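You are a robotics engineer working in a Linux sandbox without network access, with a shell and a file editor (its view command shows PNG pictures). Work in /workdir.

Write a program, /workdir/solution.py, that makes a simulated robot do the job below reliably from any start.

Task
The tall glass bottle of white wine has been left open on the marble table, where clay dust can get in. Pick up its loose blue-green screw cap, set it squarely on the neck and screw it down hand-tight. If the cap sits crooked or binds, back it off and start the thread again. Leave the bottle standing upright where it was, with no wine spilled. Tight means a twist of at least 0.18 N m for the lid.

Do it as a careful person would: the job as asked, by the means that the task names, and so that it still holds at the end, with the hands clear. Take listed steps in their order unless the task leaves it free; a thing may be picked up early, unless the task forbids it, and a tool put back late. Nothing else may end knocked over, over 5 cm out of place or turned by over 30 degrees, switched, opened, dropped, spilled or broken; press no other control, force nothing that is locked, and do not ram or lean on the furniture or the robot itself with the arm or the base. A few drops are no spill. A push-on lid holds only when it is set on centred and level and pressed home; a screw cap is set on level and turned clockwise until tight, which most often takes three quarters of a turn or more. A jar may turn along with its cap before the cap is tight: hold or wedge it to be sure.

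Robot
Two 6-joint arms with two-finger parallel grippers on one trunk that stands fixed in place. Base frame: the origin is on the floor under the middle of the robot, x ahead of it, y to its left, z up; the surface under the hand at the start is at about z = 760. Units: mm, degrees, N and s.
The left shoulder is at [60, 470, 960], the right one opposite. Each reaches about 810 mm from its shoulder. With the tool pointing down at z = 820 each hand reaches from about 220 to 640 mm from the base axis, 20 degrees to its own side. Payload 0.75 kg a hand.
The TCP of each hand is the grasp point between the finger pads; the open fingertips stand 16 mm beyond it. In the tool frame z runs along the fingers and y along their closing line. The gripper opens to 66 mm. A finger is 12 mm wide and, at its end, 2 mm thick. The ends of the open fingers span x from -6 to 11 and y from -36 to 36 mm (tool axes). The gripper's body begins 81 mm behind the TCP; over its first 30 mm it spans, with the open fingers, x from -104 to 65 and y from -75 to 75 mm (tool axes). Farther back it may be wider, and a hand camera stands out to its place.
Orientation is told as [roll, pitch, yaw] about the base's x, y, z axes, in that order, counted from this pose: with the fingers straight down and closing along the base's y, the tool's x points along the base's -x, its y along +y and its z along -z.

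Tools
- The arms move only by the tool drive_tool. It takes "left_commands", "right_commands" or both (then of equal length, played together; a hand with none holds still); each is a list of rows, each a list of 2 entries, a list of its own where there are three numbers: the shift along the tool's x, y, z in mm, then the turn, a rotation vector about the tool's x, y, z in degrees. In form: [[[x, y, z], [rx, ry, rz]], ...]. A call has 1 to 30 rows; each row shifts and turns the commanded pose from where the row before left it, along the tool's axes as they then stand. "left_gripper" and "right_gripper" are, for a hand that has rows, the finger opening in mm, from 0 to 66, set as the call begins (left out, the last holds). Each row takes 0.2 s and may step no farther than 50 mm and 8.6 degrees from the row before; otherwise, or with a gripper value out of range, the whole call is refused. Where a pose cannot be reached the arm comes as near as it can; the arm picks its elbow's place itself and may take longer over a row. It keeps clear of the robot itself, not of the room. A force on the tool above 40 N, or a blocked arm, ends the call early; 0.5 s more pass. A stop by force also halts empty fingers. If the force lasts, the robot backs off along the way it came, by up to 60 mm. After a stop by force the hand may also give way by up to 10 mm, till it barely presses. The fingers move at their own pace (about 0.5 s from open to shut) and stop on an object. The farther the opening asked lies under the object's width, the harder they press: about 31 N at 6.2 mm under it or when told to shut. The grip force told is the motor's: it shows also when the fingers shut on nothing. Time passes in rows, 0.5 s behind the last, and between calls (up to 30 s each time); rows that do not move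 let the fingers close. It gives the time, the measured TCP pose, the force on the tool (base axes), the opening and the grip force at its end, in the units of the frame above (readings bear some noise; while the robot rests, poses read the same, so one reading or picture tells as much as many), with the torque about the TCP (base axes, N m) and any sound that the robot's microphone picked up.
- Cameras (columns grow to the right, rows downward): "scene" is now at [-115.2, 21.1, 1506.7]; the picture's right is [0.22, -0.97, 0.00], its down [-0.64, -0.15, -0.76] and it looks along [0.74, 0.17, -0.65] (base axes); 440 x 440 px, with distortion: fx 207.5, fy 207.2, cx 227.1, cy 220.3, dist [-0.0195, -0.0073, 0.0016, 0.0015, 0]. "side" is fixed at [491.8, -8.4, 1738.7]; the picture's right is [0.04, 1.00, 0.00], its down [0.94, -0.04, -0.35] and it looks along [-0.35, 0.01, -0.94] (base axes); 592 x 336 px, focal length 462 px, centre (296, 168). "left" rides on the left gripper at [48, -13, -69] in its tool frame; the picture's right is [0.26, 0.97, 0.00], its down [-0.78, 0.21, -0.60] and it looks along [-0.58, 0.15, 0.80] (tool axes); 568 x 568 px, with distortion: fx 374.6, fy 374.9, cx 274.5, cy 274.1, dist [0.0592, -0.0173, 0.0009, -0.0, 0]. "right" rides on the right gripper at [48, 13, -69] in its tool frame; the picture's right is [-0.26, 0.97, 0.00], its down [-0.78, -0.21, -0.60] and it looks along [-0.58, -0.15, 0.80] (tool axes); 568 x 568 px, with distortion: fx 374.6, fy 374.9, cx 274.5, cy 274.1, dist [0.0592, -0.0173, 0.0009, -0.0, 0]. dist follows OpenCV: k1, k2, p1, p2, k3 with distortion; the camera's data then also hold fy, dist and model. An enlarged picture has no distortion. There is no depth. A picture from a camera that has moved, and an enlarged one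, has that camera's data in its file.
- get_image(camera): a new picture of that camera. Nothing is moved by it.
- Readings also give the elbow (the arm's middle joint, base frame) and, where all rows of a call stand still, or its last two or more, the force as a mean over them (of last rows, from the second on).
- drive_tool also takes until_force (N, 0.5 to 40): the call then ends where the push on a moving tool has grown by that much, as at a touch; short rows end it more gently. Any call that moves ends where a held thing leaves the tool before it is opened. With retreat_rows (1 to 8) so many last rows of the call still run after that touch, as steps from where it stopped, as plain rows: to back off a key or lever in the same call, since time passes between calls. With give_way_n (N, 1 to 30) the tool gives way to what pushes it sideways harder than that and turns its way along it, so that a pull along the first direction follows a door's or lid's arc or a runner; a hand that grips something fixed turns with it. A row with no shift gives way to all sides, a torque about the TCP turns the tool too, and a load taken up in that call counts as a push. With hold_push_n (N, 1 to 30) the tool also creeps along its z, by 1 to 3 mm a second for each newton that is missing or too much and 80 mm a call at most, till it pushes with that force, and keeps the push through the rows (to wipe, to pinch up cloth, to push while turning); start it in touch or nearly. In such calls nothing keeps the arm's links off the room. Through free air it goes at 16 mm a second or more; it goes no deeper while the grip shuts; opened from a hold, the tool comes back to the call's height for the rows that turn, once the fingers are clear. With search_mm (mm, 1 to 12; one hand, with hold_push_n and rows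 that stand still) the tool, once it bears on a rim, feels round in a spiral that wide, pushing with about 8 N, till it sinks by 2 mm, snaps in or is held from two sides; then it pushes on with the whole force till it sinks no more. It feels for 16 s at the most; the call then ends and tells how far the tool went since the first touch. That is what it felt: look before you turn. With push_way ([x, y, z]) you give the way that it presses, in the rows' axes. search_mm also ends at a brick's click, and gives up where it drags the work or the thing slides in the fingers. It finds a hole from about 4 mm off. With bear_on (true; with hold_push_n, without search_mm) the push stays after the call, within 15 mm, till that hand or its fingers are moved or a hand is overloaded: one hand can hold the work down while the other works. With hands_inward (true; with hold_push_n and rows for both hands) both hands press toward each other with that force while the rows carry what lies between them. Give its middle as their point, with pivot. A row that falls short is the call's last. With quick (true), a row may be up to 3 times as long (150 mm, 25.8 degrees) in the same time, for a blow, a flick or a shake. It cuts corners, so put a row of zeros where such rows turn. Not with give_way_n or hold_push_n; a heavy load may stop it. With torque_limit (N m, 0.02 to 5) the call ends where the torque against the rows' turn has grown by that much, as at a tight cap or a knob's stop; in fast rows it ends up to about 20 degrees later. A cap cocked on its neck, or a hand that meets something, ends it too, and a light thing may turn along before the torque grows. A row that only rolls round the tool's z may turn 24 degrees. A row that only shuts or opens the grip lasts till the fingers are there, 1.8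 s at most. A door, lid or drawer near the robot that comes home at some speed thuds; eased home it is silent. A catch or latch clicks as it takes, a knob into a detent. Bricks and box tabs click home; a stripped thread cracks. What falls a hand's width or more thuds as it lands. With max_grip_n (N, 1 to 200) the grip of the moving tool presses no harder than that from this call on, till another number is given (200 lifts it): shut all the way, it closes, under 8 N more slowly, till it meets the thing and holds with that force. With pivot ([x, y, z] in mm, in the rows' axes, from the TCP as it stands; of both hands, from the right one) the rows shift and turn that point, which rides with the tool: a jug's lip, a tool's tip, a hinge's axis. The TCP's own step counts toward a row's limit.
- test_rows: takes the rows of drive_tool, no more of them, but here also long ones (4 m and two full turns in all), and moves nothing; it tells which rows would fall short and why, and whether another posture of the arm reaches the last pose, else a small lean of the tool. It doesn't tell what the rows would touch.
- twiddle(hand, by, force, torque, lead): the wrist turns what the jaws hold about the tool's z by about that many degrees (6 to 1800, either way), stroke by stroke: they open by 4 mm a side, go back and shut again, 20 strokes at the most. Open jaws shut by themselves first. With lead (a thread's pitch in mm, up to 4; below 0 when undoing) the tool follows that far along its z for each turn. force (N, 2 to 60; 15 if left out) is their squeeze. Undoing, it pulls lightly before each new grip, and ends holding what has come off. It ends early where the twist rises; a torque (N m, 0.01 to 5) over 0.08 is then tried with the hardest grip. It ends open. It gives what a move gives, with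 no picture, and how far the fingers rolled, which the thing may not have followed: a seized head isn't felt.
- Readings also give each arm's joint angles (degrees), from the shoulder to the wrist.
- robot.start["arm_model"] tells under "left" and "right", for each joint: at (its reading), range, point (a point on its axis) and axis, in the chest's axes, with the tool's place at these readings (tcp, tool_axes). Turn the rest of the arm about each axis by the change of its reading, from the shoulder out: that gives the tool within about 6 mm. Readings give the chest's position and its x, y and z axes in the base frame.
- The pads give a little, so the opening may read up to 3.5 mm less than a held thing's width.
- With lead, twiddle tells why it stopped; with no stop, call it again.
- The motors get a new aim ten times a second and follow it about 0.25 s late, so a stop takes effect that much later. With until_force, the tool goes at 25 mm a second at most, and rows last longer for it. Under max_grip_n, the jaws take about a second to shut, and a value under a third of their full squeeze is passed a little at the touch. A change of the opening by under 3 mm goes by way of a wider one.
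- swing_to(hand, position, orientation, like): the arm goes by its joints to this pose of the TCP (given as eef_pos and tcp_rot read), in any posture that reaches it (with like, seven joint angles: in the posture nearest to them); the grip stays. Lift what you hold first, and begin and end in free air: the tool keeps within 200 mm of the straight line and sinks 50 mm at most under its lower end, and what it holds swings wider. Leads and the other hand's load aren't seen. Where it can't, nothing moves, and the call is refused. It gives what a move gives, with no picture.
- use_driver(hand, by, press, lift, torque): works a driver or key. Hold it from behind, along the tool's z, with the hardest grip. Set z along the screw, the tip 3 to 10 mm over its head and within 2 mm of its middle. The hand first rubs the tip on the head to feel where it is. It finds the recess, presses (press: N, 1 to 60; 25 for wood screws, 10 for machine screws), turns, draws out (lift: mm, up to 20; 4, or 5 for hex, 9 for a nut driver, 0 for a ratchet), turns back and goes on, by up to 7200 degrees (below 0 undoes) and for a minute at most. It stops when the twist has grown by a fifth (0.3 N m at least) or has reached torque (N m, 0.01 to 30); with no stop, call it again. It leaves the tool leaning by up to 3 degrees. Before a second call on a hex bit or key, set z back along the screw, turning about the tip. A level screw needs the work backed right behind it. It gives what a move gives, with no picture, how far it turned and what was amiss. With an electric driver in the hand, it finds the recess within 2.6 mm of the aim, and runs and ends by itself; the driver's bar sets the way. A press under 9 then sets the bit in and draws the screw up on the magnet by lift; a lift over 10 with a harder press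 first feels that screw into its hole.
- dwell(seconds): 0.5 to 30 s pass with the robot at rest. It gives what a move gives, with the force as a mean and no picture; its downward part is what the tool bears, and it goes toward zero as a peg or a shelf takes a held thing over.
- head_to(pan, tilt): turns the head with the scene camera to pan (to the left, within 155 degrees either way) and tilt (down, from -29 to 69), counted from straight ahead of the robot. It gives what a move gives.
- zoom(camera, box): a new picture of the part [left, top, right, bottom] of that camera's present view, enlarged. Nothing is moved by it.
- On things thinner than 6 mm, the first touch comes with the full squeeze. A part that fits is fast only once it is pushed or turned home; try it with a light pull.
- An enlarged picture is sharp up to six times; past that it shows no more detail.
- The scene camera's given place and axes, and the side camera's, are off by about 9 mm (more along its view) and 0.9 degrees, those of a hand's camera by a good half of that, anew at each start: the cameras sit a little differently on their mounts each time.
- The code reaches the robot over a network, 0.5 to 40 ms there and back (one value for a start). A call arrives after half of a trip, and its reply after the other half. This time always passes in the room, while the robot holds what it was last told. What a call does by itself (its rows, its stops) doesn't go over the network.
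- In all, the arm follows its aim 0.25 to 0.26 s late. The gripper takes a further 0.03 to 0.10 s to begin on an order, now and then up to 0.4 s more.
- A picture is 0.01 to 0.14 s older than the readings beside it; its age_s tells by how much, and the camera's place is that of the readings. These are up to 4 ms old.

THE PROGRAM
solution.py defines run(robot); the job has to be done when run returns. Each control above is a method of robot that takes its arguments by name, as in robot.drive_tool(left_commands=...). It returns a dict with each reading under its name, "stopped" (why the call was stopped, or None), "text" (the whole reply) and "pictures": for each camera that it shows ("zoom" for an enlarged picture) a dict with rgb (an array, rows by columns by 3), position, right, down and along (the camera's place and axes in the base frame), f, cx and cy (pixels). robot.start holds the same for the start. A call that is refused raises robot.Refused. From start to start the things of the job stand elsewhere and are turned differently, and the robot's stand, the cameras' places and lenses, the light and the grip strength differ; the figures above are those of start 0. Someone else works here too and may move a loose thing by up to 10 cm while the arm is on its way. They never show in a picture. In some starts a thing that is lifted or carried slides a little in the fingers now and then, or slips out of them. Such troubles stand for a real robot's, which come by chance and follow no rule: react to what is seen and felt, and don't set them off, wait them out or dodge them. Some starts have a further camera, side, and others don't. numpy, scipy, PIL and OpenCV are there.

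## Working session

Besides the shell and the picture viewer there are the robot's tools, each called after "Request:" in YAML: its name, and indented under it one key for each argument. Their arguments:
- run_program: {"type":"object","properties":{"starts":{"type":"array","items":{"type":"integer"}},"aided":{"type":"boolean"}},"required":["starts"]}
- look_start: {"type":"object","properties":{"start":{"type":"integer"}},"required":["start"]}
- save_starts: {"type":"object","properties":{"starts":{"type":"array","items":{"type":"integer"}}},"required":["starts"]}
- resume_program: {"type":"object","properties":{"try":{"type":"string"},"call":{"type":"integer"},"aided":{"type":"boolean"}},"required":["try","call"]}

Start 0 reads:
t: 0.0
left_eef_pos: [276.5, 89.5, 1162.5]
left_tcp_rot: [0.6, 0.2, 0.0]
left_contact_force: [1.2, -2.2, 1.4]
left_torque: [0.04, 0.03, -0.03]
left_gripper_width: 66.0
left_gripper_force: 0.1
left_joint angles: [60.4, 26.1, 0.0, 31.9, -0.1, 122.6, 60.3]
left_elbow: [153.8, 308.6, 1202.8]
right_eef_pos: [273.5, -97.2, 1161.7]
right_tcp_rot: [-0.7, 0.4, 0.1]
right_contact_force: [-1.8, -1.9, -1.8]
right_torque: [0.06, 0.0, 0.02]
right_gripper_width: 65.9
right_gripper_force: 0.0
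right_joint angles: [60.2, 22.9, 0.0, 37.5, 0.0, 120.4, 60.1]
right_elbow: [144.0, -322.0, 1213.4]
chest position: [0.1, -0.1, 960.0]
chest axes: [[1.0, 0.0, 0.0], [0.0, 1.0, 0.0], [0.0, 0.0, 1.0]]
head pan, tilt: [12.9, 40.8]
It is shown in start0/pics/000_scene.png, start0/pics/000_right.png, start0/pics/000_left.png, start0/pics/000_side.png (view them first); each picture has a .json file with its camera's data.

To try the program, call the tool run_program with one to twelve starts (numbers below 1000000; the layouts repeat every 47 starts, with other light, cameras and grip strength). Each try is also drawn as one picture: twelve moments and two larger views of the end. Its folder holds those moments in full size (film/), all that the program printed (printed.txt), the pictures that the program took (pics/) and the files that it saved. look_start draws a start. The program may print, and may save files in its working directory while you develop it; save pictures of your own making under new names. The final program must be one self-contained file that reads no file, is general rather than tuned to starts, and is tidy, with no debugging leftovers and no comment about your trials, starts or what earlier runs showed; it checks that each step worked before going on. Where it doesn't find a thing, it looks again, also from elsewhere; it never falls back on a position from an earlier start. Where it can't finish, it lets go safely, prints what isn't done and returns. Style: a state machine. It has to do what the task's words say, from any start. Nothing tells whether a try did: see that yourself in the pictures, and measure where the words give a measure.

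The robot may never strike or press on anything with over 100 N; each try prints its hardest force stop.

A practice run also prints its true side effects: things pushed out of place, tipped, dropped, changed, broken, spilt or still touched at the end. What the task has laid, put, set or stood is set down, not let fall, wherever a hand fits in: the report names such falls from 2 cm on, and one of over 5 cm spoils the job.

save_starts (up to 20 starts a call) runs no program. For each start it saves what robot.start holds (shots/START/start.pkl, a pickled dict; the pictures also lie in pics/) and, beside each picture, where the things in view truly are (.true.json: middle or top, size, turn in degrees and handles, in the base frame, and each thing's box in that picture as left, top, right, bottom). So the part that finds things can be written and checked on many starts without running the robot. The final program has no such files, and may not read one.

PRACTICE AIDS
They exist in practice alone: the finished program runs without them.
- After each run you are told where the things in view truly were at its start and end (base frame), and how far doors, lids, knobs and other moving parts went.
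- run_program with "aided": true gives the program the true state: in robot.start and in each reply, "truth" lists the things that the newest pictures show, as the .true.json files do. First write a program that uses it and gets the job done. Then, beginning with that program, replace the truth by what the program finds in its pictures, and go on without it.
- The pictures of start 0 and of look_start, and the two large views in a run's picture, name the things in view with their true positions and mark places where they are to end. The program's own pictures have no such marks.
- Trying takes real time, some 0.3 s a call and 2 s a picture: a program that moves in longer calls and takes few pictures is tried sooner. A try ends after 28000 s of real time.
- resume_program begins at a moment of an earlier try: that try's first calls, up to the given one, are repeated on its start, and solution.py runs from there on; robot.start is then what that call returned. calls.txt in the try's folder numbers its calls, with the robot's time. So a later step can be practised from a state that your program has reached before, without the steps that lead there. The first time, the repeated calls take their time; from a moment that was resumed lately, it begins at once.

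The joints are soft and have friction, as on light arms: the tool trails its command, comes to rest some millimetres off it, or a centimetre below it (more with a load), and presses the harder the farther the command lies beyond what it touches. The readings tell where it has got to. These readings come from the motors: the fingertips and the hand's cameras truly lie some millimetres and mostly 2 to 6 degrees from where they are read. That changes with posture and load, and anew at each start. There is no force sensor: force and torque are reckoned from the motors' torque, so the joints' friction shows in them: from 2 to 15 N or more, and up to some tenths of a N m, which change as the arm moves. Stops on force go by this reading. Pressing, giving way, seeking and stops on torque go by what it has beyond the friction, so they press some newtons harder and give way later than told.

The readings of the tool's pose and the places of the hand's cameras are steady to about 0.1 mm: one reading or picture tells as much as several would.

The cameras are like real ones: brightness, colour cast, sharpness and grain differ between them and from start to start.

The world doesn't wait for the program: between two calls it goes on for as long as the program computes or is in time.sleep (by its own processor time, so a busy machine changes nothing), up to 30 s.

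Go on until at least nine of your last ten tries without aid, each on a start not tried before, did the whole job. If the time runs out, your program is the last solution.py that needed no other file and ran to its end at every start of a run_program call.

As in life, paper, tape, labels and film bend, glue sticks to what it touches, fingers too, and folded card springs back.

```bash
cd /workdir; ls -laR . | head -50; cat start0/pics/*.json; nproc; free -g; python3 -V; python3 -c "import cv2, scipy, numpy; print(cv2.__version__, scipy.__version__, numpy.__version__)"; pip list 2>/dev/null
```

```text
.:
total 16
drwxr-xr-x  4 agent agent 4096 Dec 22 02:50 .
drwxr-xr-x 22 root  root  4096 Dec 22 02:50 ..
drwxr-xr-x  2 agent agent 4096 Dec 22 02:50 pics
drwxr-xr-x  3 agent agent 4096 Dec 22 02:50 start0

./pics:
total 8
drwxr-xr-x 2 agent agent 4096 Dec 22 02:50 .
drwxr-xr-x 4 agent agent 4096 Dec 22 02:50 ..

./start0:
total 12
drwxr-xr-x 3 agent agent 4096 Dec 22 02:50 .
drwxr-xr-x 4 agent agent 4096 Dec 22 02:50 ..
drwxr-xr-x 2 agent agent 4096 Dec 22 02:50 pics

./start0/pics:
total 1232
drwxr-xr-x 2 agent agent   4096 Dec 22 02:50 .
drwxr-xr-x 3 agent agent   4096 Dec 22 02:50 ..
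-rw-r--r-- 1 agent agent    270 Jan  1  1970 000_left.json
-rw-r--r-- 1 agent agent 401144 Jan  1  1970 000_left.png
-rw-r--r-- 1 agent agent    273 Jan  1  1970 000_right.json
-rw-r--r-- 1 agent agent 367029 Jan  1  1970 000_right.png
-rw-r--r-- 1 agent agent    273 Jan  1  1970 000_scene.json
-rw-r--r-- 1 agent agent 240739 Jan  1  1970 000_scene.png
-rw-r--r-- 1 agent agent    192 Jan  1  1970 000_side.json
-rw-r--r-- 1 agent agent 224992 Jan  1  1970 000_side.png
{"position": [227.9, 75.3, 1230.8], "right": [-0.2559, 0.9666, 0.0109], "down": [0.7779, 0.1993, 0.5959], "along": [0.5738, 0.161, -0.8029], "f": 374.6, "cx": 274.5, "cy": 274.1, "fy": 374.9, "dist": [0.0592, -0.0173, 0.0009, -0.0, 0], "model": "radial", "age_s": 0.039}{"position": [225.6, -83.3, 1230.7], "right": [0.2547, 0.9669, -0.0122], "down": [0.7797, -0.198, 0.5941], "along": [0.5721, -0.1608, -0.8043], "f": 374.6, "cx": 274.5, "cy": 274.1, "fy": 374.9, "dist": [0.0592, -0.0173, 0.0009, -0.0, 0], "model": "radial", "age_s": 0.027}{"position": [-115.2, 21.1, 1506.7], "right": [0.2233, -0.9747, 0.0], "down": [-0.6373, -0.146, -0.7566], "along": [0.7375, 0.169, -0.6539], "f": 207.5, "cx": 227.1, "cy": 220.3, "fy": 207.2, "dist": [-0.0195, -0.0073, 0.0016, 0.0015, 0], "model": "radial", "age_s": 0.049}{"position": [491.8, -8.4, 1738.7], "right": [0.0374, 0.9993, 0.0], "down": [0.936, -0.035, -0.3503], "along": [-0.3501, 0.0131, -0.9366], "f": 461.6, "cx": 296.0, "cy": 168.0, "age_s": 0.098}2
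               total        used        free      shared  buff/cache   available
Mem:               3           0           3           0           0           3
Swap:              0           0           0
Python 3.13.15
4.12.0 1.16.1 2.3.5
```

View /workdir/start0/pics/000_scene.png

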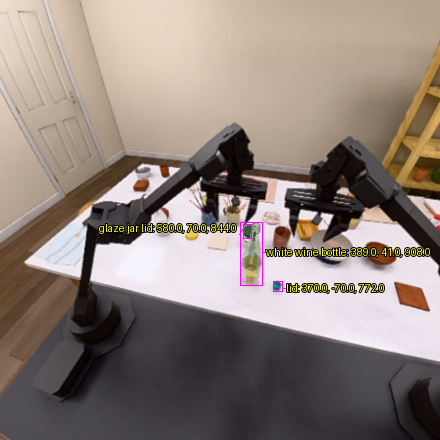

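View /workdir/start0/pics/000_right.png

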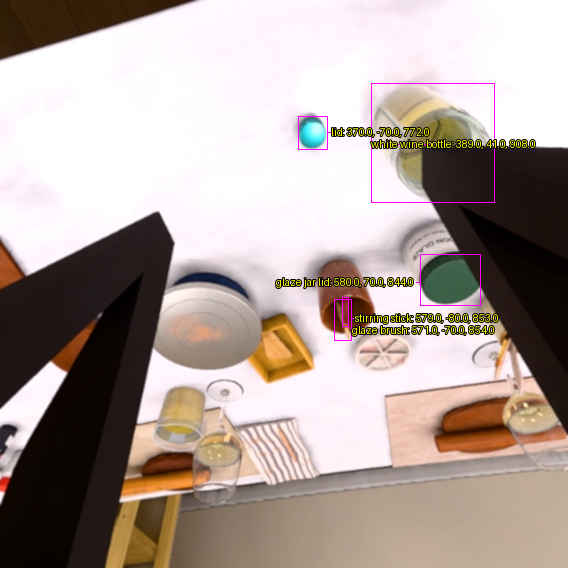

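View /workdir/start0/pics/000_left.png

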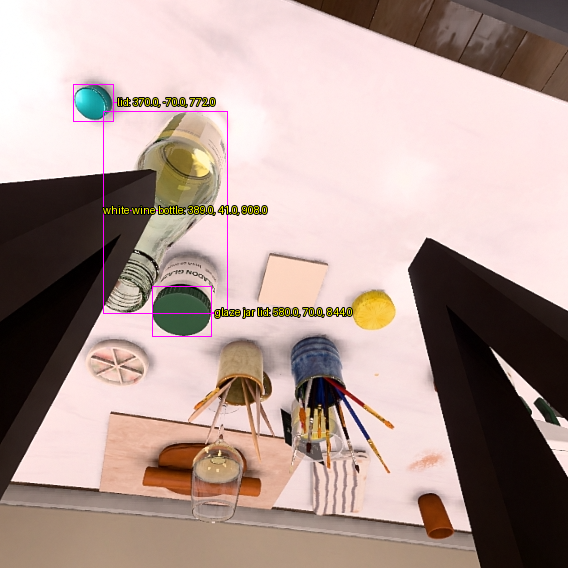

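View /workdir/start0/pics/000_side.png

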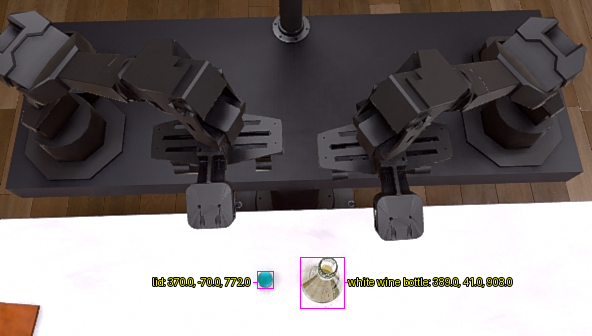

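Request:
save_starts:
  starts: [0,1,2,3,4,5,6,7,8,9,10,11,12,13,14,15,16,17,18,19]

```text
shots/0: start.pkl, pics/000_scene.true.json, pics/000_right.true.json, pics/000_left.true.json, pics/000_side.true.json
shots/1: start.pkl, pics/000_scene.true.json, pics/000_right.true.json, pics/000_left.true.json, pics/000_side.true.json
shots/2: start.pkl, pics/000_scene.true.json, pics/000_right.true.json, pics/000_left.true.json, pics/000_side.true.json
shots/3: start.pkl, pics/000_scene.true.json, pics/000_right.true.json, pics/000_left.true.json, pics/000_side.true.json
shots/4: start.pkl, pics/000_scene.true.json, pics/000_right.true.json, pics/000_left.true.json, pics/000_side.true.json
shots/5: start.pkl, pics/000_scene.true.json, pics/000_right.true.json, pics/000_left.true.json, pics/000_side.true.json
shots/6: start.pkl, pics/000_scene.true.json, pics/000_right.true.json, pics/000_left.true.json, pics/000_side.true.json
shots/7: start.pkl, pics/000_scene.true.json, pics/000_right.true.json, pics/000_left.true.json, pics/000_side.true.json
shots/8: start.pkl, pics/000_scene.true.json, pics/000_right.true.json, pics/000_left.true.json, pics/000_side.true.json
shots/9: start.pkl, pics/000_scene.true.json, pics/000_right.true.json, pics/000_left.true.json, pics/000_side.true.json
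shots/10: start.pkl, pics/000_scene.true.json, pics/000_right.true.json, pics/000_left.true.json, pics/000_side.true.json
shots/11: start.pkl, pics/000_scene.true.json, pics/000_right.true.json, pics/000_left.true.json, pics/000_side.true.json
shots/12: start.pkl, pics/000_scene.true.json, pics/000_right.true.json, pics/000_left.true.json, pics/000_side.true.json
shots/13: start.pkl, pics/000_scene.true.json, pics/000_right.true.json, pics/000_left.true.json, pics/000_side.true.json
shots/14: start.pkl, pics/000_scene.true.json, pics/000_right.true.json, pics/000_left.true.json, pics/000_side.true.json
shots/15: start.pkl, pics/000_scene.true.json, pics/000_right.true.json, pics/000_left.true.json, pics/000_side.true.json
shots/16: start.pkl, pics/000_scene.true.json, pics/000_right.true.json, pics/000_left.true.json, pics/000_side.true.json
shots/17: start.pkl, pics/000_scene.true.json, pics/000_right.true.json, pics/000_left.true.json, pics/000_side.true.json
shots/18: start.pkl, pics/000_scene.true.json, pics/000_right.true.json, pics/000_left.true.json, pics/000_side.true.json
shots/19: start.pkl, pics/000_scene.true.json, pics/000_right.true.json, pics/000_left.true.json, pics/000_side.true.json
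```

```bash
cd /workdir; ls -R shots/0; cat shots/0/pics/*.true.json; python3 -c "
import pickle,numpy as np
d=pickle.load(open('shots/0/start.pkl','rb'))
for k,v in d.items():
    if k=='pictures':
        for c,p in v.items(): print(c,{a:(b.shape if a=='rgb' else b) for a,b in p.items()})
    else: print(k,':',v)
"
```

```text
shots/0:
pics
start.pkl

shots/0/pics:
000_left.json
000_left.png
000_left.true.json
000_right.json
000_right.png
000_right.true.json
000_scene.json
000_scene.png
000_scene.true.json
000_side.json
000_side.png
000_side.true.json
{"time_s": 0.0, "things": [{"name": "white wine bottle", "centre": [389.0, 41.0, 908.0], "size": [79.0, 79.0, 296.0], "yaw": 18.0, "tilt": 0, "foot_top_z": [760.0, 1056.0], "box": [103, 111, 227, 313]}, {"name": "lid", "centre": [370.0, -70.0, 772.0], "size": [33.0, 33.0, 24.0], "yaw": -180.0, "tilt": 0, "foot_top_z": [760.0, 784.0], "box": [73, 84, 113, 121]}, {"name": "glaze jar lid", "centre": [580.0, 70.0, 844.0], "size": [75.0, 74.0, 15.0], "yaw": -90.0, "tilt": 0, "foot_top_z": [836.0, 851.0], "box": [152, 286, 211, 336]}, {"name": "stirring stick", "centre": [579.0, -80.0, 853.0], "size": [16.0, 4.0, 180.0], "yaw": -177.0, "tilt": 21, "foot_top_z": [766.0, 940.0]}, {"name": "glaze brush", "centre": [571.0, -70.0, 854.0], "size": [18.0, 9.0, 190.0], "yaw": -174.0, "tilt": 27, "foot_top_z": [765.0, 943.0]}]}{"time_s": 0.0, "things": [{"name": "white wine bottle", "centre": [389.0, 41.0, 908.0], "size": [79.0, 79.0, 296.0], "yaw": 18.0, "tilt": 0, "foot_top_z": [760.0, 1056.0], "box": [371, 83, 494, 202]}, {"name": "lid", "centre": [370.0, -70.0, 772.0], "size": [33.0, 33.0, 24.0], "yaw": -180.0, "tilt": 0, "foot_top_z": [760.0, 784.0], "box": [298, 116, 327, 149]}, {"name": "glaze jar lid", "centre": [580.0, 70.0,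 844.0], "size": [75.0, 74.0, 15.0], "yaw": -90.0, "tilt": 0, "foot_top_z": [836.0, 851.0], "box": [420, 254, 480, 305]}, {"name": "stirring stick", "centre": [579.0, -80.0, 853.0], "size": [16.0, 4.0, 180.0], "yaw": -177.0, "tilt": 21, "foot_top_z": [766.0, 940.0], "box": [334, 299, 351, 340]}, {"name": "glaze brush", "centre": [571.0, -70.0, 854.0], "size": [18.0, 9.0, 190.0], "yaw": -174.0, "tilt": 27, "foot_top_z": [765.0, 943.0], "box": [342, 297, 348, 326]}]}{"time_s": 0.0, "things": [{"name": "white wine bottle", "centre": [389.0, 41.0, 908.0], "size": [79.0, 79.0, 296.0], "yaw": 18.0, "tilt": 0, "foot_top_z": [760.0, 1056.0], "box": [240, 222, 262, 285]}, {"name": "lid", "centre": [370.0, -70.0, 772.0], "size": [33.0, 33.0, 24.0], "yaw": -180.0, "tilt": 0, "foot_top_z": [760.0, 784.0], "box": [273, 281, 282, 291]}, {"name": "glaze jar lid", "centre": [580.0, 70.0, 844.0], "size": [75.0, 74.0, 15.0], "yaw": -90.0, "tilt": 0, "foot_top_z": [836.0, 851.0], "box": [243, 224, 251, 238]}, {"name": "stirring stick", "centre": [579.0, -80.0, 853.0], "size": [16.0, 4.0, 180.0], "yaw": -177.0, "tilt": 21, "foot_top_z": [766.0, 940.0]}, {"name": "glaze brush", "centre": [571.0, -70.0, 854.0], "size": [18.0, 9.0, 190.0], "yaw": -174.0, "tilt": 27, "foot_top_z": [765.0, 943.0]}]}{"time_s": 0.0, "things": [{"name": "white wine bottle", "centre": [389.0, 41.0, 908.0], "size": [79.0, 79.0, 296.0], "yaw": 18.0, "tilt": 0, "foot_top_z": [760.0, 1056.0], "box": [300, 257, 344, 308]}, {"name": "lid", "centre": [370.0, -70.0, 772.0], "size": [33.0, 33.0, 24.0], "yaw": -180.0, "tilt": 0, "foot_top_z": [760.0, 784.0], "box": [257, 271, 273, 288]}, {"name": "glaze jar lid", "centre": [580.0, 70.0, 844.0], "size": [75.0, 74.0, 15.0], "yaw": -90.0, "tilt": 0, "foot_top_z": [836.0, 851.0]},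 {"name": "stirring stick", "centre": [579.0, -80.0, 853.0], "size": [16.0, 4.0, 180.0], "yaw": -177.0, "tilt": 21, "foot_top_z": [766.0, 940.0]}, {"name": "glaze brush", "centre": [571.0, -70.0, 854.0], "size": [18.0, 9.0, 190.0], "yaw": -174.0, "tilt": 27, "foot_top_z": [765.0, 943.0]}]}stopped : None
text : t: 0.0
left_eef_pos: [276.5, 89.5, 1162.5]
left_tcp_rot: [0.6, 0.2, 0.0]
left_contact_force: [1.2, -2.2, 1.4]
left_torque: [0.04, 0.03, -0.03]
left_gripper_width: 66.0
left_gripper_force: 0.1
left_joint angles: [60.4, 26.1, 0.0, 31.9, -0.1, 122.6, 60.3]
left_elbow: [153.8, 308.6, 1202.8]
right_eef_pos: [273.5, -97.2, 1161.7]
right_tcp_rot: [-0.7, 0.4, 0.1]
right_contact_force: [-1.8, -1.9, -1.8]
right_torque: [0.06, 0.0, 0.02]
right_gripper_width: 65.9
right_gripper_force: 0.0
right_joint angles: [60.2, 22.9, 0.0, 37.5, 0.0, 120.4, 60.1]
right_elbow: [144.0, -322.0, 1213.4]
chest position: [0.1, -0.1, 960.0]
chest axes: [[1.0, 0.0, 0.0], [0.0, 1.0, 0.0], [0.0, 0.0, 1.0]]
head pan, tilt: [12.9, 40.8]
t : 0.0
left_eef_pos : [276.5, 89.5, 1162.5]
left_tcp_rot : [0.6, 0.2, 0.0]
left_contact_force : [1.2, -2.2, 1.4]
left_torque : [0.04, 0.03, -0.03]
left_gripper_width : 66.0
left_gripper_force : 0.1
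left_joint angles : [60.4, 26.1, 0.0, 31.9, -0.1, 122.6, 60.3]
left_elbow : [153.8, 308.6, 1202.8]
right_eef_pos : [273.5, -97.2, 1161.7]
right_tcp_rot : [-0.7, 0.4, 0.1]
right_contact_force : [-1.8, -1.9, -1.8]
right_torque : [0.06, 0.0, 0.02]
right_gripper_width : 65.9
right_gripper_force : 0.0
right_joint angles : [60.2, 22.9, 0.0, 37.5, 0.0, 120.4, 60.1]
right_elbow : [144.0, -322.0, 1213.4]
chest position : [0.1, -0.1, 960.0]
chest axes : [[1.0, 0.0, 0.0], [0.0, 1.0, 0.0], [0.0, 0.0, 1.0]]
head pan, tilt : [12.9, 40.8]
scene {'position': array([-115.2,   21.1, 1506.7]), 'right': array([ 0.2233, -0.9747,  0.    ]), 'down': array([-0.6373, -0.146 , -0.7566]), 'along': array([ 0.7375,  0.169 , -0.6539]), 'f': 207.5, 'cx': 227.1, 'cy': 220.3, 'fy': 207.2, 'dist': array([-0.0195, -0.0073,  0.0016,  0.0015,  0.    ]), 'model': 'radial', 'age_s': 0.049, 'rgb': (440, 440, 3)}
right {'position': array([ 225.6,  -83.3, 1230.7]), 'right': array([ 0.2547,  0.9669, -0.0122]), 'down': array([ 0.7797, -0.198 ,  0.5941]), 'along': array([ 0.5721, -0.1608, -0.8043]), 'f': 374.6, 'cx': 274.5, 'cy': 274.1, 'fy': 374.9, 'dist': array([ 0.0592, -0.0173,  0.0009, -0.    ,  0.    ]), 'model': 'radial', 'age_s': 0.027, 'rgb': (568, 568, 3)}
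left {'position': array([ 227.9,   75.3, 1230.8]), 'right': array([-0.2559,  0.9666,  0.0109]), 'down': array([0.7779, 0.1993, 0.5959]), 'along': array([ 0.5738,  0.161 , -0.8029]), 'f': 374.6, 'cx': 274.5, 'cy': 274.1, 'fy': 374.9, 'dist': array([ 0.0592, -0.0173,  0.0009, -0.    ,  0.    ]), 'model': 'radial', 'age_s': 0.039, 'rgb': (568, 568, 3)}
side {'position': array([ 491.8,   -8.4, 1738.7]), 'right': array([0.0374, 0.9993, 0.    ]), 'down': array([ 0.936 , -0.035 , -0.3503]), 'along': array([-0.3501,  0.0131, -0.9366]), 'f': 461.6, 'cx': 296.0, 'cy': 168.0, 'age_s': 0.098, 'rgb': (336, 592, 3)}
arm_model : {'left': {'at': [60.39, 26.12, 0.01, 31.88, -0.05, 122.62, 60.32], 'range': [[-175.0, 175.0], [-104.0, 70.0], [0.0, 0.0], [2.0, 178.0], [-175.0, 175.0], [-105.0, 126.0], [-175.0, 175.0]], 'point': [[60.0, 470.0, -48.0], [60.0, 470.0, 0.0], [60.0, 470.0, 0.0], [151.7, 308.7, 243.2], [235.4, 161.2, 349.1], [277.3, 87.5, 402.1], [276.9, 88.5, 297.4]], 'axis': [[0.0, 0.0, -1.0], [0.8694, 0.494, 0.0], [0.0, 0.0, 0.0], [0.8694, 0.494, 0.0], [-0.419, 0.7373, -0.5299], [0.8692, 0.4945, 0.0008], [0.0046, -0.0097, 0.9999]], 'slides': [False, False, False, False, False, False, False], 'tcp': [276.5, 89.4, 202.4], 'tool_axes': [[-1.0, -0.0001, 0.0038], [0.0, 1.0, 0.0097], [-0.0038, 0.0097, -0.9999]]}, 'right': {'at': [60.19, 22.9, 0.0, 37.46, 0.02, 120.41, 60.08], 'range': [[-175.0, 175.0], [-104.0, 70.0], [0.0, 0.0], [2.0, 178.0], [-175.0, 175.0], [-105.0, 126.0], [-175.0, 175.0]], 'point': [[60.0, -470.0, -48.1], [60.0, -470.0, 0.0], [60.0, -470.0, 0.0], [145.3, -321.1, 253.2], [231.7, -170.3, 352.1], [274.9, -94.9, 401.5], [274.2, -96.1, 296.8]], 'axis': [[0.0, 0.0, 1.0], [-0.8677, 0.4971, 0.0], [0.0, 0.0, 0.0], [-0.8677, 0.4971, 0.0], [0.4321, 0.7541, 0.4945], [-0.8678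, 0.497, 0.0004], [-0.007, -0.0115, -0.9999]], 'slides': [False, False, False, False, False, False, False], 'tcp': [273.6, -97.1, 201.8], 'tool_axes': [[-1.0, -0.0013, 0.0062], [-0.0014, 0.9999, -0.0114], [-0.0062, -0.0115, -0.9999]]}}
```

```bash
cd /workdir; mkdir -p tools out; cat > tools/summ.py <<'E'
import pickle,json,glob,sys,os,numpy as np,cv2
ids=sorted(int(x) for x in os.listdir('shots'))
for i in ids:
    d=pickle.load(open(f'shots/{i}/start.pkl','rb'))
    t=json.load(open(f'shots/{i}/pics/000_scene.true.json'))['things']
    th={x['name']:x for x in t}
    b=th.get('white wine bottle');l=th.get('lid')
    print(i,'B',b and (b['centre'],b['size'],b['foot_top_z']),'L',l and (l['centre'],l['size'],l['tilt']),d['left_eef_pos'],d['right_eef_pos'],d['head pan, tilt'],list(d['pictures']),[n for n in th if n not in('white wine bottle','lid')])
E
python3 tools/summ.py
cat > tools/mont.py <<'E'
import sys,cv2,numpy as np
def mont(files,out,cols,size=None,labels=None):
    ims=[cv2.imread(f) if isinstance(f,str) else f for f in files]
    if size: ims=[cv2.resize(i,(size,int(size*i.shape[0]/i.shape[1])),interpolation=cv2.INTER_AREA if size<i.shape[1] else cv2.INTER_CUBIC) for i in ims]
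    h=max(i.shape[0] for i in ims);w=max(i.shape[1] for i in ims)
    rows=(len(ims)+cols-1)//cols
    M=np.zeros((rows*h,cols*w,3),np.uint8)
    for k,i in enumerate(ims):
        M[k//cols*h:k//cols*h+i.shape[0],k%cols*w:k%cols*w+i.shape[1]]=i
        if labels: cv2.putText(M,str(labels[k]),(k%cols*w+4,k//cols*h+18),0,0.55,(0,0,255),2)
    cv2.imwrite(out,M)
if __name__=='__main__':
    out=sys.argv[1];cols=int(sys.argv[2]);size=int(sys.argv[3]);fs=sys.argv[4:]
    mont(fs,out,cols,size or None,[f.split('/')[-1][:-4] for f in fs])
E
python3 -c "
import sys;sys.path.insert(0,'tools')
from mont import mont
mont([f'shots/{i}/pics/000_scene.png' for i in range(12)],'out/m1.png',4,None,list(range(12)))
mont([f'shots/{i}/pics/000_scene.png' for i in range(12,20)],'out/m2.png',4,None,list(range(12,20)))
"
```

```text
0 B ([389.0, 41.0, 908.0], [79.0, 79.0, 296.0], [760.0, 1056.0]) L ([370.0, -70.0, 772.0], [33.0, 33.0, 24.0], 0) [276.5, 89.5, 1162.5] [273.5, -97.2, 1161.7] [12.9, 40.8] ['scene', 'right', 'left', 'side'] ['glaze jar lid', 'stirring stick', 'glaze brush']
1 B ([395.0, 4.0, 908.0], [79.0, 79.0, 296.0], [760.0, 1056.0]) L ([370.0, -70.0, 772.0], [33.0, 33.0, 24.0], 0) [273.9, 97.2, 1162.6] [264.8, -118.8, 1162.0] [-8.0, 39.8] ['scene', 'right', 'left', 'side'] ['glaze jar lid', 'stirring stick']
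2 B ([408.0, 55.0, 908.0], [79.0, 79.0, 296.0], [760.0, 1056.0]) L ([370.0, -20.0, 772.0], [33.0, 33.0, 24.0], 0) [253.9, 139.4, 1162.5] [300.6, -470.1, 1157.8] [5.6, 49.6] ['scene', 'right', 'left', 'side'] ['unfired clay tile', 'calliper leg', 'calliper wing nut']
3 B ([428.0, 33.0, 908.0], [79.0, 79.0, 296.0], [760.0, 1056.0]) L ([370.0, -70.0, 772.0], [33.0, 33.0, 24.0], 0) [269.3, 108.8, 1162.3] [271.9, -100.3, 1162.0] [-11.5, 37.8] ['scene', 'right', 'left', 'side'] ['stirring stick', 'glaze brush', 'glaze jar lid']
4 B ([402.0, 67.0, 908.0], [79.0, 79.0, 296.0], [760.0, 1056.0]) L ([370.0, -120.0, 772.0], [33.0, 33.0, 24.0], 0) [275.9, 92.4, 1161.8] [273.7, -96.0, 1162.7] [-1.7, 45.7] ['scene', 'right', 'left', 'side'] ['stirring stick', 'glaze brush', 'glaze jar lid']
5 B ([242.0, 344.0, 908.0], [79.0, 79.0, 296.0], [760.0, 1056.0]) L ([311.0, 212.0, 772.0], [33.0, 33.0, 24.0], 0) [261.1, 382.6, 1164.3] [300.4, -469.7, 1160.8] [25.6, 45.8] ['scene', 'right', 'left', 'side'] ['glaze jar lid', 'stirring stick', 'glaze brush', 'glaze jar', 'brush beaker', 'round paintbrush', 'round-end wooden modelling tool', 'bisque tile', 'wedge-end wooden modelling tool', 'pointed wooden modelling tool', 'slant-end wooden modelling tool', 'mop paintbrush']
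6 B ([388.0, 191.0, 908.0], [79.0, 79.0, 296.0], [760.0, 1056.0]) L None [283.3, 212.7, 1163.2] [300.9, -470.2, 1158.3] [4.3, 49.5] ['scene', 'right', 'left', 'side'] ['unfired clay tile', 'calliper leg', 'calliper wing nut', 'glaze jar lid']
7 B ([391.0, 165.0, 908.0], [79.0, 79.0, 296.0], [760.0, 1056.0]) L ([370.0, -20.0, 772.0], [33.0, 33.0, 24.0], 0) [296.7, 193.9, 1162.4] [300.5, -470.0, 1158.3] [7.1, 55.9] ['scene', 'right', 'left', 'side'] ['unfired clay tile', 'glaze jar lid', 'calliper leg', 'calliper wing nut']
8 B ([393.0, 91.0, 908.0], [79.0, 79.0, 296.0], [760.0, 1056.0]) L ([370.0, -120.0, 772.0], [33.0, 33.0, 24.0], 0) [264.6, 120.0, 1162.1] [274.0, -96.7, 1162.1] [7.9, 51.1] ['scene', 'right', 'left', 'side'] ['stirring stick', 'glaze brush']
9 B ([474.0, -39.0, 908.0], [79.0, 79.0, 296.0], [760.0, 1056.0]) L ([370.0, -120.0, 772.0], [33.0, 33.0, 24.0], 0) [277.2, 85.9, 1161.7] [260.6, -127.7, 1162.8] [-7.1, 47.3] ['scene', 'right', 'left', 'side'] ['glaze jar lid', 'stirring stick']
10 B ([360.0, 60.0, 908.0], [79.0, 79.0, 296.0], [760.0, 1056.0]) L ([370.0, -70.0, 772.0], [33.0, 33.0, 24.0], 0) [304.8, 181.2, 1162.5] [263.3, -121.0, 1162.6] [-6.2, 39.2] ['scene', 'right', 'left', 'side'] ['glaze jar lid', 'stirring stick']
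11 B ([479.0, 17.0, 908.0], [79.0, 79.0, 296.0], [760.0, 1056.0]) L ([370.0, -70.0, 772.0], [33.0, 33.0, 24.0], 0) [300.4, 469.5, 1159.0] [257.0, -135.2, 1162.9] [11.6, 44.5] ['scene', 'right', 'left', 'side'] ['small spray bottle trigger', 'small spray bottle']
12 B ([450.0, 104.0, 908.0], [79.0, 79.0, 296.0], [760.0, 1056.0]) L ([370.0, -70.0, 772.0], [33.0, 33.0, 24.0], 0) [297.6, 193.3, 1163.4] [279.0, -80.9, 1161.4] [2.1, 51.7] ['scene', 'right', 'left', 'side'] ['stirring stick', 'glaze jar lid', 'glaze brush']
13 B ([449.0, 102.0, 908.0], [79.0, 79.0, 296.0], [760.0, 1056.0]) L ([370.0, -70.0, 772.0], [33.0, 33.0, 24.0], 0) [258.0, 133.9, 1162.2] [300.4, -470.1, 1158.3] [12.8, 47.4] ['scene', 'right', 'left', 'side'] ['unfired clay tile', 'glaze jar lid']
14 B ([379.0, 41.0, 908.0], [79.0, 79.0, 296.0], [760.0, 1056.0]) L ([370.0, -70.0, 772.0], [33.0, 33.0, 24.0], 0) [267.1, 112.1, 1163.1] [265.1, -117.3, 1163.1] [17.8, 47.5] ['scene', 'right', 'left', 'side'] ['stirring stick', 'glaze jar lid']
15 B ([401.0, 25.0, 908.0], [79.0, 79.0, 296.0], [760.0, 1056.0]) L ([370.0, -120.0, 772.0], [33.0, 33.0, 24.0], 0) [300.5, 469.4, 1158.1] [265.9, -117.4, 1162.5] [3.2, 46.2] ['scene', 'right', 'left', 'side'] ['small spray bottle trigger', 'small spray bottle', 'stirring stick', 'glaze brush', 'bottle cap']
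16 B ([405.0, 2.0, 908.0], [79.0, 79.0, 296.0], [760.0, 1056.0]) L ([370.0, -120.0, 772.0], [33.0, 33.0, 24.0], 0) [281.6, 76.3, 1161.6] [261.8, -125.4, 1162.5] [-14.5, 47.1] ['scene', 'right', 'left', 'side'] ['glaze jar lid', 'stirring stick', 'glaze brush']
17 B ([380.0, 29.0, 908.0], [79.0, 79.0, 296.0], [760.0, 1056.0]) L ([370.0, -70.0, 772.0], [33.0, 33.0, 24.0], 0) [273.0, 99.7, 1162.4] [263.4, -121.2, 1162.7] [16.3, 55.5] ['scene', 'right', 'left', 'side'] ['glaze jar lid', 'stirring stick']
18 B ([341.0, 59.0, 908.0], [79.0, 79.0, 296.0], [760.0, 1056.0]) L ([370.0, -70.0, 772.0], [33.0, 33.0, 24.0], 0) [270.3, 107.0, 1162.4] [300.2, -470.3, 1158.3] [1.5, 53.1] ['scene', 'right', 'left', 'side'] ['unfired clay tile', 'glaze jar lid']
19 B ([362.0, 16.0, 908.0], [79.0, 79.0, 296.0], [760.0, 1056.0]) L ([370.0, -120.0, 772.0], [33.0, 33.0, 24.0], 0) [268.2, 112.2, 1162.9] [269.0, -107.8, 1162.6] [-0.9, 41.3] ['scene', 'right', 'left', 'side'] ['stirring stick', 'glaze brush']
```

View /workdir/out/m1.png

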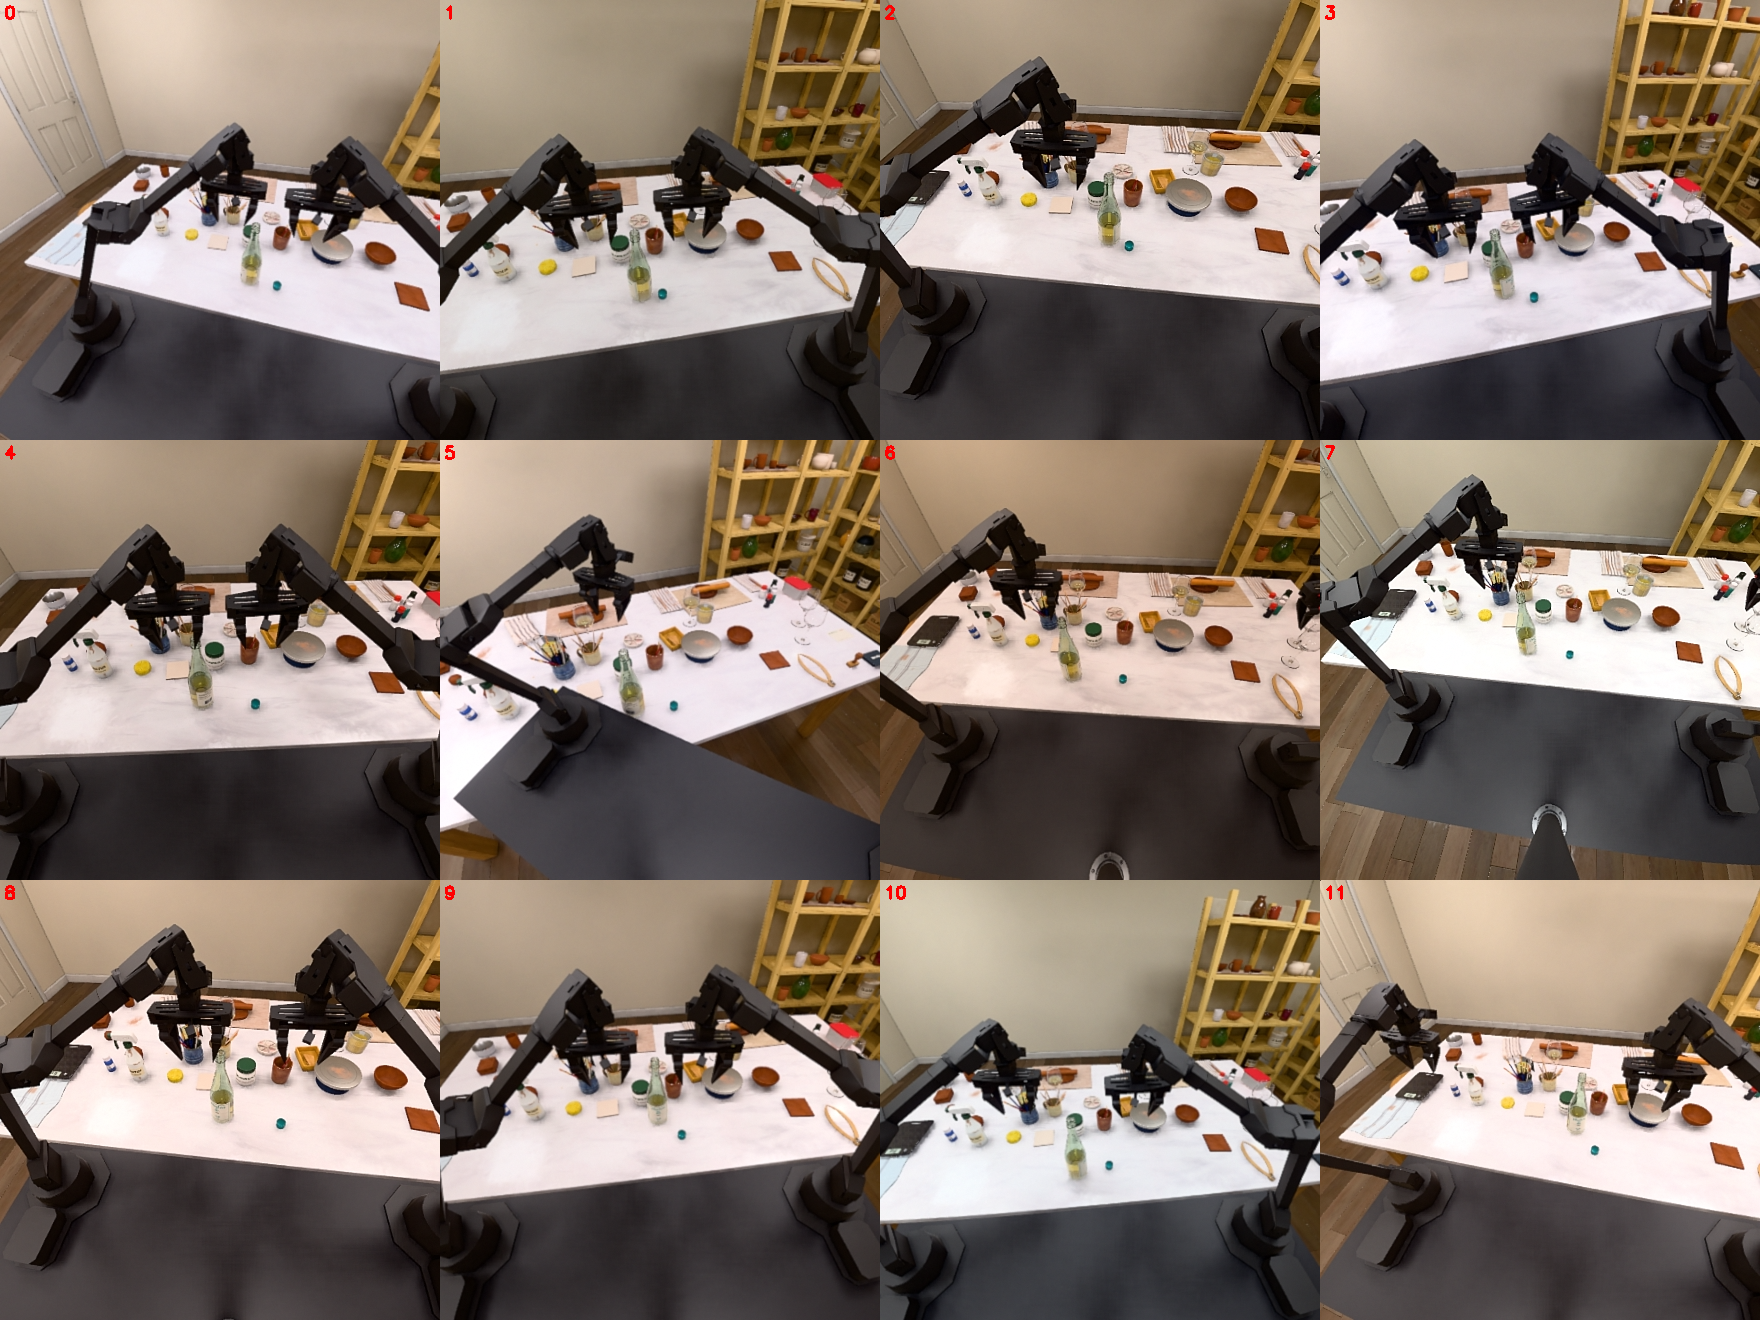

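Request:
save_starts:
  starts: [20,21,22,23,24,25,26,27,28,29,30,31,32,33,34,35,36,37,38,39]

```text
shots/20: start.pkl, pics/000_scene.true.json, pics/000_right.true.json, pics/000_left.true.json, pics/000_side.true.json
shots/21: start.pkl, pics/000_scene.true.json, pics/000_right.true.json, pics/000_left.true.json, pics/000_side.true.json
shots/22: start.pkl, pics/000_scene.true.json, pics/000_right.true.json, pics/000_left.true.json, pics/000_side.true.json
shots/23: start.pkl, pics/000_scene.true.json, pics/000_right.true.json, pics/000_left.true.json, pics/000_side.true.json
shots/24: start.pkl, pics/000_scene.true.json, pics/000_right.true.json, pics/000_left.true.json, pics/000_side.true.json
shots/25: start.pkl, pics/000_scene.true.json, pics/000_right.true.json, pics/000_left.true.json, pics/000_side.true.json
shots/26: start.pkl, pics/000_scene.true.json, pics/000_right.true.json, pics/000_left.true.json, pics/000_side.true.json
shots/27: start.pkl, pics/000_scene.true.json, pics/000_right.true.json, pics/000_left.true.json, pics/000_side.true.json
shots/28: start.pkl, pics/000_scene.true.json, pics/000_right.true.json, pics/000_left.true.json, pics/000_side.true.json
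shots/29: start.pkl, pics/000_scene.true.json, pics/000_right.true.json, pics/000_left.true.json, pics/000_side.true.json
shots/30: start.pkl, pics/000_scene.true.json, pics/000_right.true.json, pics/000_left.true.json, pics/000_side.true.json
shots/31: start.pkl, pics/000_scene.true.json, pics/000_right.true.json, pics/000_left.true.json, pics/000_side.true.json
shots/32: start.pkl, pics/000_scene.true.json, pics/000_right.true.json, pics/000_left.true.json, pics/000_side.true.json
shots/33: start.pkl, pics/000_scene.true.json, pics/000_right.true.json, pics/000_left.true.json, pics/000_side.true.json
shots/34: start.pkl, pics/000_scene.true.json, pics/000_right.true.json, pics/000_left.true.json, pics/000_side.true.json
shots/35: start.pkl, pics/000_scene.true.json, pics/000_right.true.json, pics/000_left.true.json, pics/000_side.true.json
shots/36: start.pkl, pics/000_scene.true.json, pics/000_right.true.json, pics/000_left.true.json, pics/000_side.true.json
shots/37: start.pkl, pics/000_scene.true.json, pics/000_right.true.json, pics/000_left.true.json, pics/000_side.true.json
shots/38: start.pkl, pics/000_scene.true.json, pics/000_right.true.json, pics/000_left.true.json, pics/000_side.true.json
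shots/39: start.pkl, pics/000_scene.true.json, pics/000_right.true.json, pics/000_left.true.json, pics/000_side.true.json
```

Request:
save_starts:
  starts: [40,41,42,43,44,45,46,47,48,52,99]

```text
shots/40: start.pkl, pics/000_scene.true.json, pics/000_right.true.json, pics/000_left.true.json, pics/000_side.true.json
shots/41: start.pkl, pics/000_scene.true.json, pics/000_right.true.json, pics/000_left.true.json, pics/000_side.true.json
shots/42: start.pkl, pics/000_scene.true.json, pics/000_right.true.json, pics/000_left.true.json, pics/000_side.true.json
shots/43: start.pkl, pics/000_scene.true.json, pics/000_right.true.json, pics/000_left.true.json, pics/000_side.true.json
shots/44: start.pkl, pics/000_scene.true.json, pics/000_right.true.json, pics/000_left.true.json, pics/000_side.true.json
shots/45: start.pkl, pics/000_scene.true.json, pics/000_right.true.json, pics/000_left.true.json, pics/000_side.true.json
shots/46: start.pkl, pics/000_scene.true.json, pics/000_right.true.json, pics/000_left.true.json, pics/000_side.true.json
shots/47: start.pkl, pics/000_scene.true.json, pics/000_right.true.json, pics/000_left.true.json, pics/000_side.true.json
shots/48: start.pkl, pics/000_scene.true.json, pics/000_right.true.json, pics/000_left.true.json, pics/000_side.true.json
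shots/52: start.pkl, pics/000_scene.true.json, pics/000_right.true.json, pics/000_left.true.json, pics/000_side.true.json
shots/99: start.pkl, pics/000_scene.true.json, pics/000_right.true.json, pics/000_left.true.json, pics/000_side.true.json
```

```bash
cd /workdir; cat > tools/summ.py <<'E'
import pickle,json,glob,sys,os,numpy as np,cv2
ids=sorted(int(x) for x in os.listdir('shots'))
for i in ids:
    if i<20 and i!=6: continue
    d=pickle.load(open(f'shots/{i}/start.pkl','rb'))
    th={}
    for f in glob.glob(f'shots/{i}/pics/*.true.json'):
        th.update({x['name']:x for x in json.load(open(f))['things']})
    b=th.get('white wine bottle');l=th.get('lid')
    print(i,'B',b and (b['centre'],b['foot_top_z']),'L',l and (l['centre'],l['tilt']),np.round(d['left_eef_pos']),np.round(d['right_eef_pos']),np.round(d['left_tcp_rot']),np.round(d['right_tcp_rot']),d['head pan, tilt'],d['pictures']['scene']['position'],len(d['pictures']))
E
python3 tools/summ.py
python3 -c "
import sys;sys.path.insert(0,'tools')
from mont import mont
r=list(range(12,32));mont([f'shots/{i}/pics/000_scene.png' for i in r],'out/m1.png',5,380,r)
r=list(range(32,49))+[52,99];mont([f'shots/{i}/pics/000_scene.png' for i in r],'out/m2.png',5,380,r)
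"
```

```text
6 B ([388.0, 191.0, 908.0], [760.0, 1056.0]) L None [ 283.  213. 1163.] [ 301. -470. 1158.] [0. 0. 0.] [ 0.  0. -0.] [4.3, 49.5] [-121.5    6.5 1493. ] 4
20 B ([355.0, 93.0, 908.0], [760.0, 1056.0]) L ([370.0, -70.0, 772.0], 0) [ 264.  121. 1162.] [ 277.  -87. 1162.] [ 1.  0. -0.] [-0.  0.  0.] [1.7, 52.2] [-124.3    2.5 1489.1] 4
21 B ([366.0, 79.0, 908.0], [760.0, 1056.0]) L ([370.0, -70.0, 772.0], 0) [ 255.  138. 1163.] [ 270. -106. 1162.] [ 0.  0. -0.] [-1.  0.  0.] [7.3, 47.6] [-120.    11.2 1495.9] 4
22 B ([449.0, 33.0, 908.0], [760.0, 1056.0]) L ([370.0, -70.0, 772.0], 0) [ 269.  111. 1162.] [ 263. -123. 1162.] [ 1.  0. -0.] [-1.  0.  0.] [16.2, 56.7] [-132.7   21.7 1482.9] 4
23 B ([392.0, 121.0, 908.0], [760.0, 1056.0]) L None [ 286.  210. 1192.] [ 301. -470. 1158.] [0. 0. 0.] [ 0.  0. -0.] [-3.2, 44.3] [-116.1   -5.1 1501.2] 4
24 B ([418.0, 120.0, 908.0], [760.0, 1056.0]) L ([370.0, -70.0, 772.0], 0) [ 306.  180. 1163.] [ 276.  -89. 1162.] [ 0.  0. -0.] [-1.  0.  0.] [6.7, 41.4] [-114.    10.9 1505.7] 4
25 B ([462.0, 14.0, 908.0], [760.0, 1056.0]) L ([370.0, -70.0, 772.0], 0) [ 268.  112. 1162.] [ 274.  -96. 1162.] [ 1.  0. -0.] [-1.  0. -0.] [-11.7, 41.4] [-115.2  -18.9 1505.8] 4
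26 B ([429.0, -28.0, 908.0], [760.0, 1056.0]) L ([370.0, -120.0, 772.0], 0) [ 279.   83. 1162.] [ 300. -187. 1163.] [ 1.  0. -0.] [-0.  0.  0.] [3.4, 53.4] [-125.8    4.8 1487.4] 4
27 B ([394.0, 174.0, 908.0], [760.0, 1056.0]) L None [ 282.  215. 1163.] [ 301. -470. 1158.] [0. 0. 0.] [ 0.  0. -0.] [11.4, 54.0] [-127.9   15.9 1486.5] 4
28 B ([428.0, 68.0, 908.0], [760.0, 1056.0]) L None [ 303.  184. 1163.] [ 300. -470. 1158.] [0. 0. 0.] [-0.  0.  0.] [1.0, 39.4] [-111.7    1.7 1509. ] 4
29 B ([393.0, 73.0, 908.0], [760.0, 1056.0]) L ([370.0, -120.0, 772.0], 0) [ 308.  176. 1163.] [ 266. -118. 1162.] [ 0.  0. -0.] [-1.  0.  0.] [0.0, 52.6] [-124.7    0.  1488.5] 4
30 B ([425.0, 104.0, 908.0], [760.0, 1056.0]) L ([370.0, -20.0, 772.0], 0) [ 290.  204. 1163.] [ 278.  -83. 1162.] [ 0.  0. -0.] [-1.  0.  0.] [0.9, 41.7] [-1.1360e+02  1.4000e+00  1.5053e+03] 4
31 B ([408.0, 16.0, 908.0], [760.0, 1056.0]) L ([370.0, -70.0, 772.0], 0) [ 266.  116. 1163.] [ 309. -174. 1162.] [ 1.  0. -0.] [-0.  0.  0.] [8.2, 54.4] [-127.8   11.5 1485.9] 4
32 B ([381.0, 70.0, 908.0], [760.0, 1056.0]) L ([370.0, -70.0, 772.0], 0) [ 270.  107. 1162.] [ 267. -115. 1163.] [ 1.  0. -0.] [-1.  0.  0.] [-4.2, 39.7] [-112.2   -6.9 1508.6] 4
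33 B ([358.0, 65.0, 908.0], [760.0, 1056.0]) L ([370.0, -20.0, 772.0], 0) [ 302.  185. 1163.] [ 301. -470. 1158.] [ 0.  0. -0.] [-0.  0.  0.] [1.3, 40.7] [-112.8    2.1 1507. ] 4
34 B ([415.0, 81.0, 908.0], [760.0, 1056.0]) L None [ 294.  199. 1163.] [ 301. -470. 1158.] [ 0.  0. -0.] [0. 0. 0.] [-0.1, 52.5] [-1.2460e+02 -1.0000e-01  1.4886e+03] 4
35 B ([380.0, 75.0, 908.0], [760.0, 1056.0]) L ([370.0, -120.0, 772.0], 0) [ 261.  128. 1163.] [ 262. -124. 1162.] [ 0.  0. -0.] [-1.  0.  0.] [-2.9, 48.2] [-120.    -4.4 1495.1] 4
36 B ([439.0, 20.0, 908.0], [760.0, 1056.0]) L ([370.0, -70.0, 772.0], 0) [ 259.  131. 1163.] [ 273.  -98. 1163.] [ 0.  0. -0.] [-0.  0.  0.] [-13.5, 57.9] [-133.4  -17.8 1481.2] 4
37 B ([468.0, 99.0, 908.0], [760.0, 1056.0]) L ([370.0, -70.0, 772.0], 0) [ 303.  185. 1163.] [ 270. -105. 1163.] [0. 0. 0.] [-0.  0.  0.] [4.5, 39.6] [-112.2    7.5 1508.6] 4
38 B ([400.0, 104.0, 908.0], [760.0, 1056.0]) L ([370.0, -120.0, 772.0], 0) [ 301.  188. 1163.] [ 277.  -86. 1162.] [0. 0. 0.] [-1.  0.  0.] [15.9, 38.0] [-114.2   26.4 1511.4] 4
39 B ([441.0, 47.0, 908.0], [760.0, 1056.0]) L ([370.0, -120.0, 772.0], 0) [ 270.  107. 1162.] [ 265. -118. 1163.] [ 1.  0. -0.] [-0.  0.  0.] [-8.7, 43.9] [-116.7  -13.8 1501.7] 4
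40 B ([370.0, 95.0, 908.0], [760.0, 1056.0]) L None [ 258.  134. 1163.] [ 301. -470. 1158.] [ 0.  0. -0.] [-0.  0.  0.] [11.0, 57.5] [-132.1   14.6 1481.8] 4
41 B ([374.0, 79.0, 908.0], [760.0, 1056.0]) L ([370.0, -120.0, 772.0], 0) [ 258.  132. 1163.] [ 270. -107. 1162.] [ 0.  0. -0.] [-1.  0.  0.] [-6.5, 38.8] [-111.8  -10.9 1510.1] 4
42 B ([400.0, -33.0, 908.0], [760.0, 1056.0]) L ([370.0, -120.0, 772.0], 0) [ 300.  470. 1162.] [ 295. -197. 1163.] [ 0.  0. -0.] [-0.  0.  0.] [-21.1, 43.7] [-121.7  -33.  1502. ] 4
43 B ([339.0, 17.0, 908.0], [760.0, 1056.0]) L ([370.0, -70.0, 772.0], 0) [ 279.   81. 1162.] [ 256. -137. 1163.] [ 0.  0. -0.] [-0.  0.  0.] [2.0, 50.1] [-121.9    3.1 1492.2] 4
44 B ([470.0, 38.0, 908.0], [760.0, 1056.0]) L ([370.0, -70.0, 772.0], 0) [ 255.  139. 1163.] [ 266. -116. 1162.] [0. 0. 0.] [-0.  0.  0.] [12.4, 45.8] [-119.4   19.4 1498.8] 4
45 B ([406.0, 125.0, 908.0], [760.0, 1056.0]) L None [ 260.  130. 1163.] [ 300. -470. 1158.] [0. 0. 0.] [ 0.  0. -0.] [1.4, 42.4] [-114.3    2.4 1504.2] 4
46 B ([344.0, 63.0, 908.0], [760.0, 1056.0]) L ([370.0, -20.0, 772.0], 0) [ 265.  119. 1162.] [ 268. -112. 1162.] [ 1.  0. -0.] [-1.  0.  0.] [-4.1, 53.6] [-126.1   -5.8 1487.1] 4
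47 B ([389.0, 41.0, 908.0], [760.0, 1056.0]) L ([370.0, -70.0, 772.0], 0) [ 275.   93. 1163.] [ 263. -122. 1162.] [ 1.  0. -0.] [-1.  0.  0.] [9.6, 42.2] [-115.4   15.6 1504.4] 4
48 B ([395.0, 4.0, 908.0], [760.0, 1056.0]) L ([370.0, -70.0, 772.0], 0) [ 278.   84. 1163.] [ 259. -130. 1162.] [ 0.  0. -0.] [-1.  0.  0.] [-0.3, 39.6] [-1.1190e+02 -5.0000e-01  1.5087e+03] 4
52 B ([242.0, 344.0, 908.0], [760.0, 1056.0]) L ([311.0, 212.0, 772.0], 0) [ 286.  355. 1164.] [ 300. -470. 1161.] [0. 0. 0.] [ 0.  0. -0.] [36.2, 46.0] [-134.9   52.8 1498.4] 4
99 B ([242.0, 344.0, 908.0], [760.0, 1056.0]) L ([311.0, 212.0, 772.0], 0) [ 319.  400. 1164.] [ 300. -470. 1160.] [ 0.  0. -0.] [ 0.  0. -0.] [36.0, 48.3] [-136.6   51.1 1494.9] 4
```

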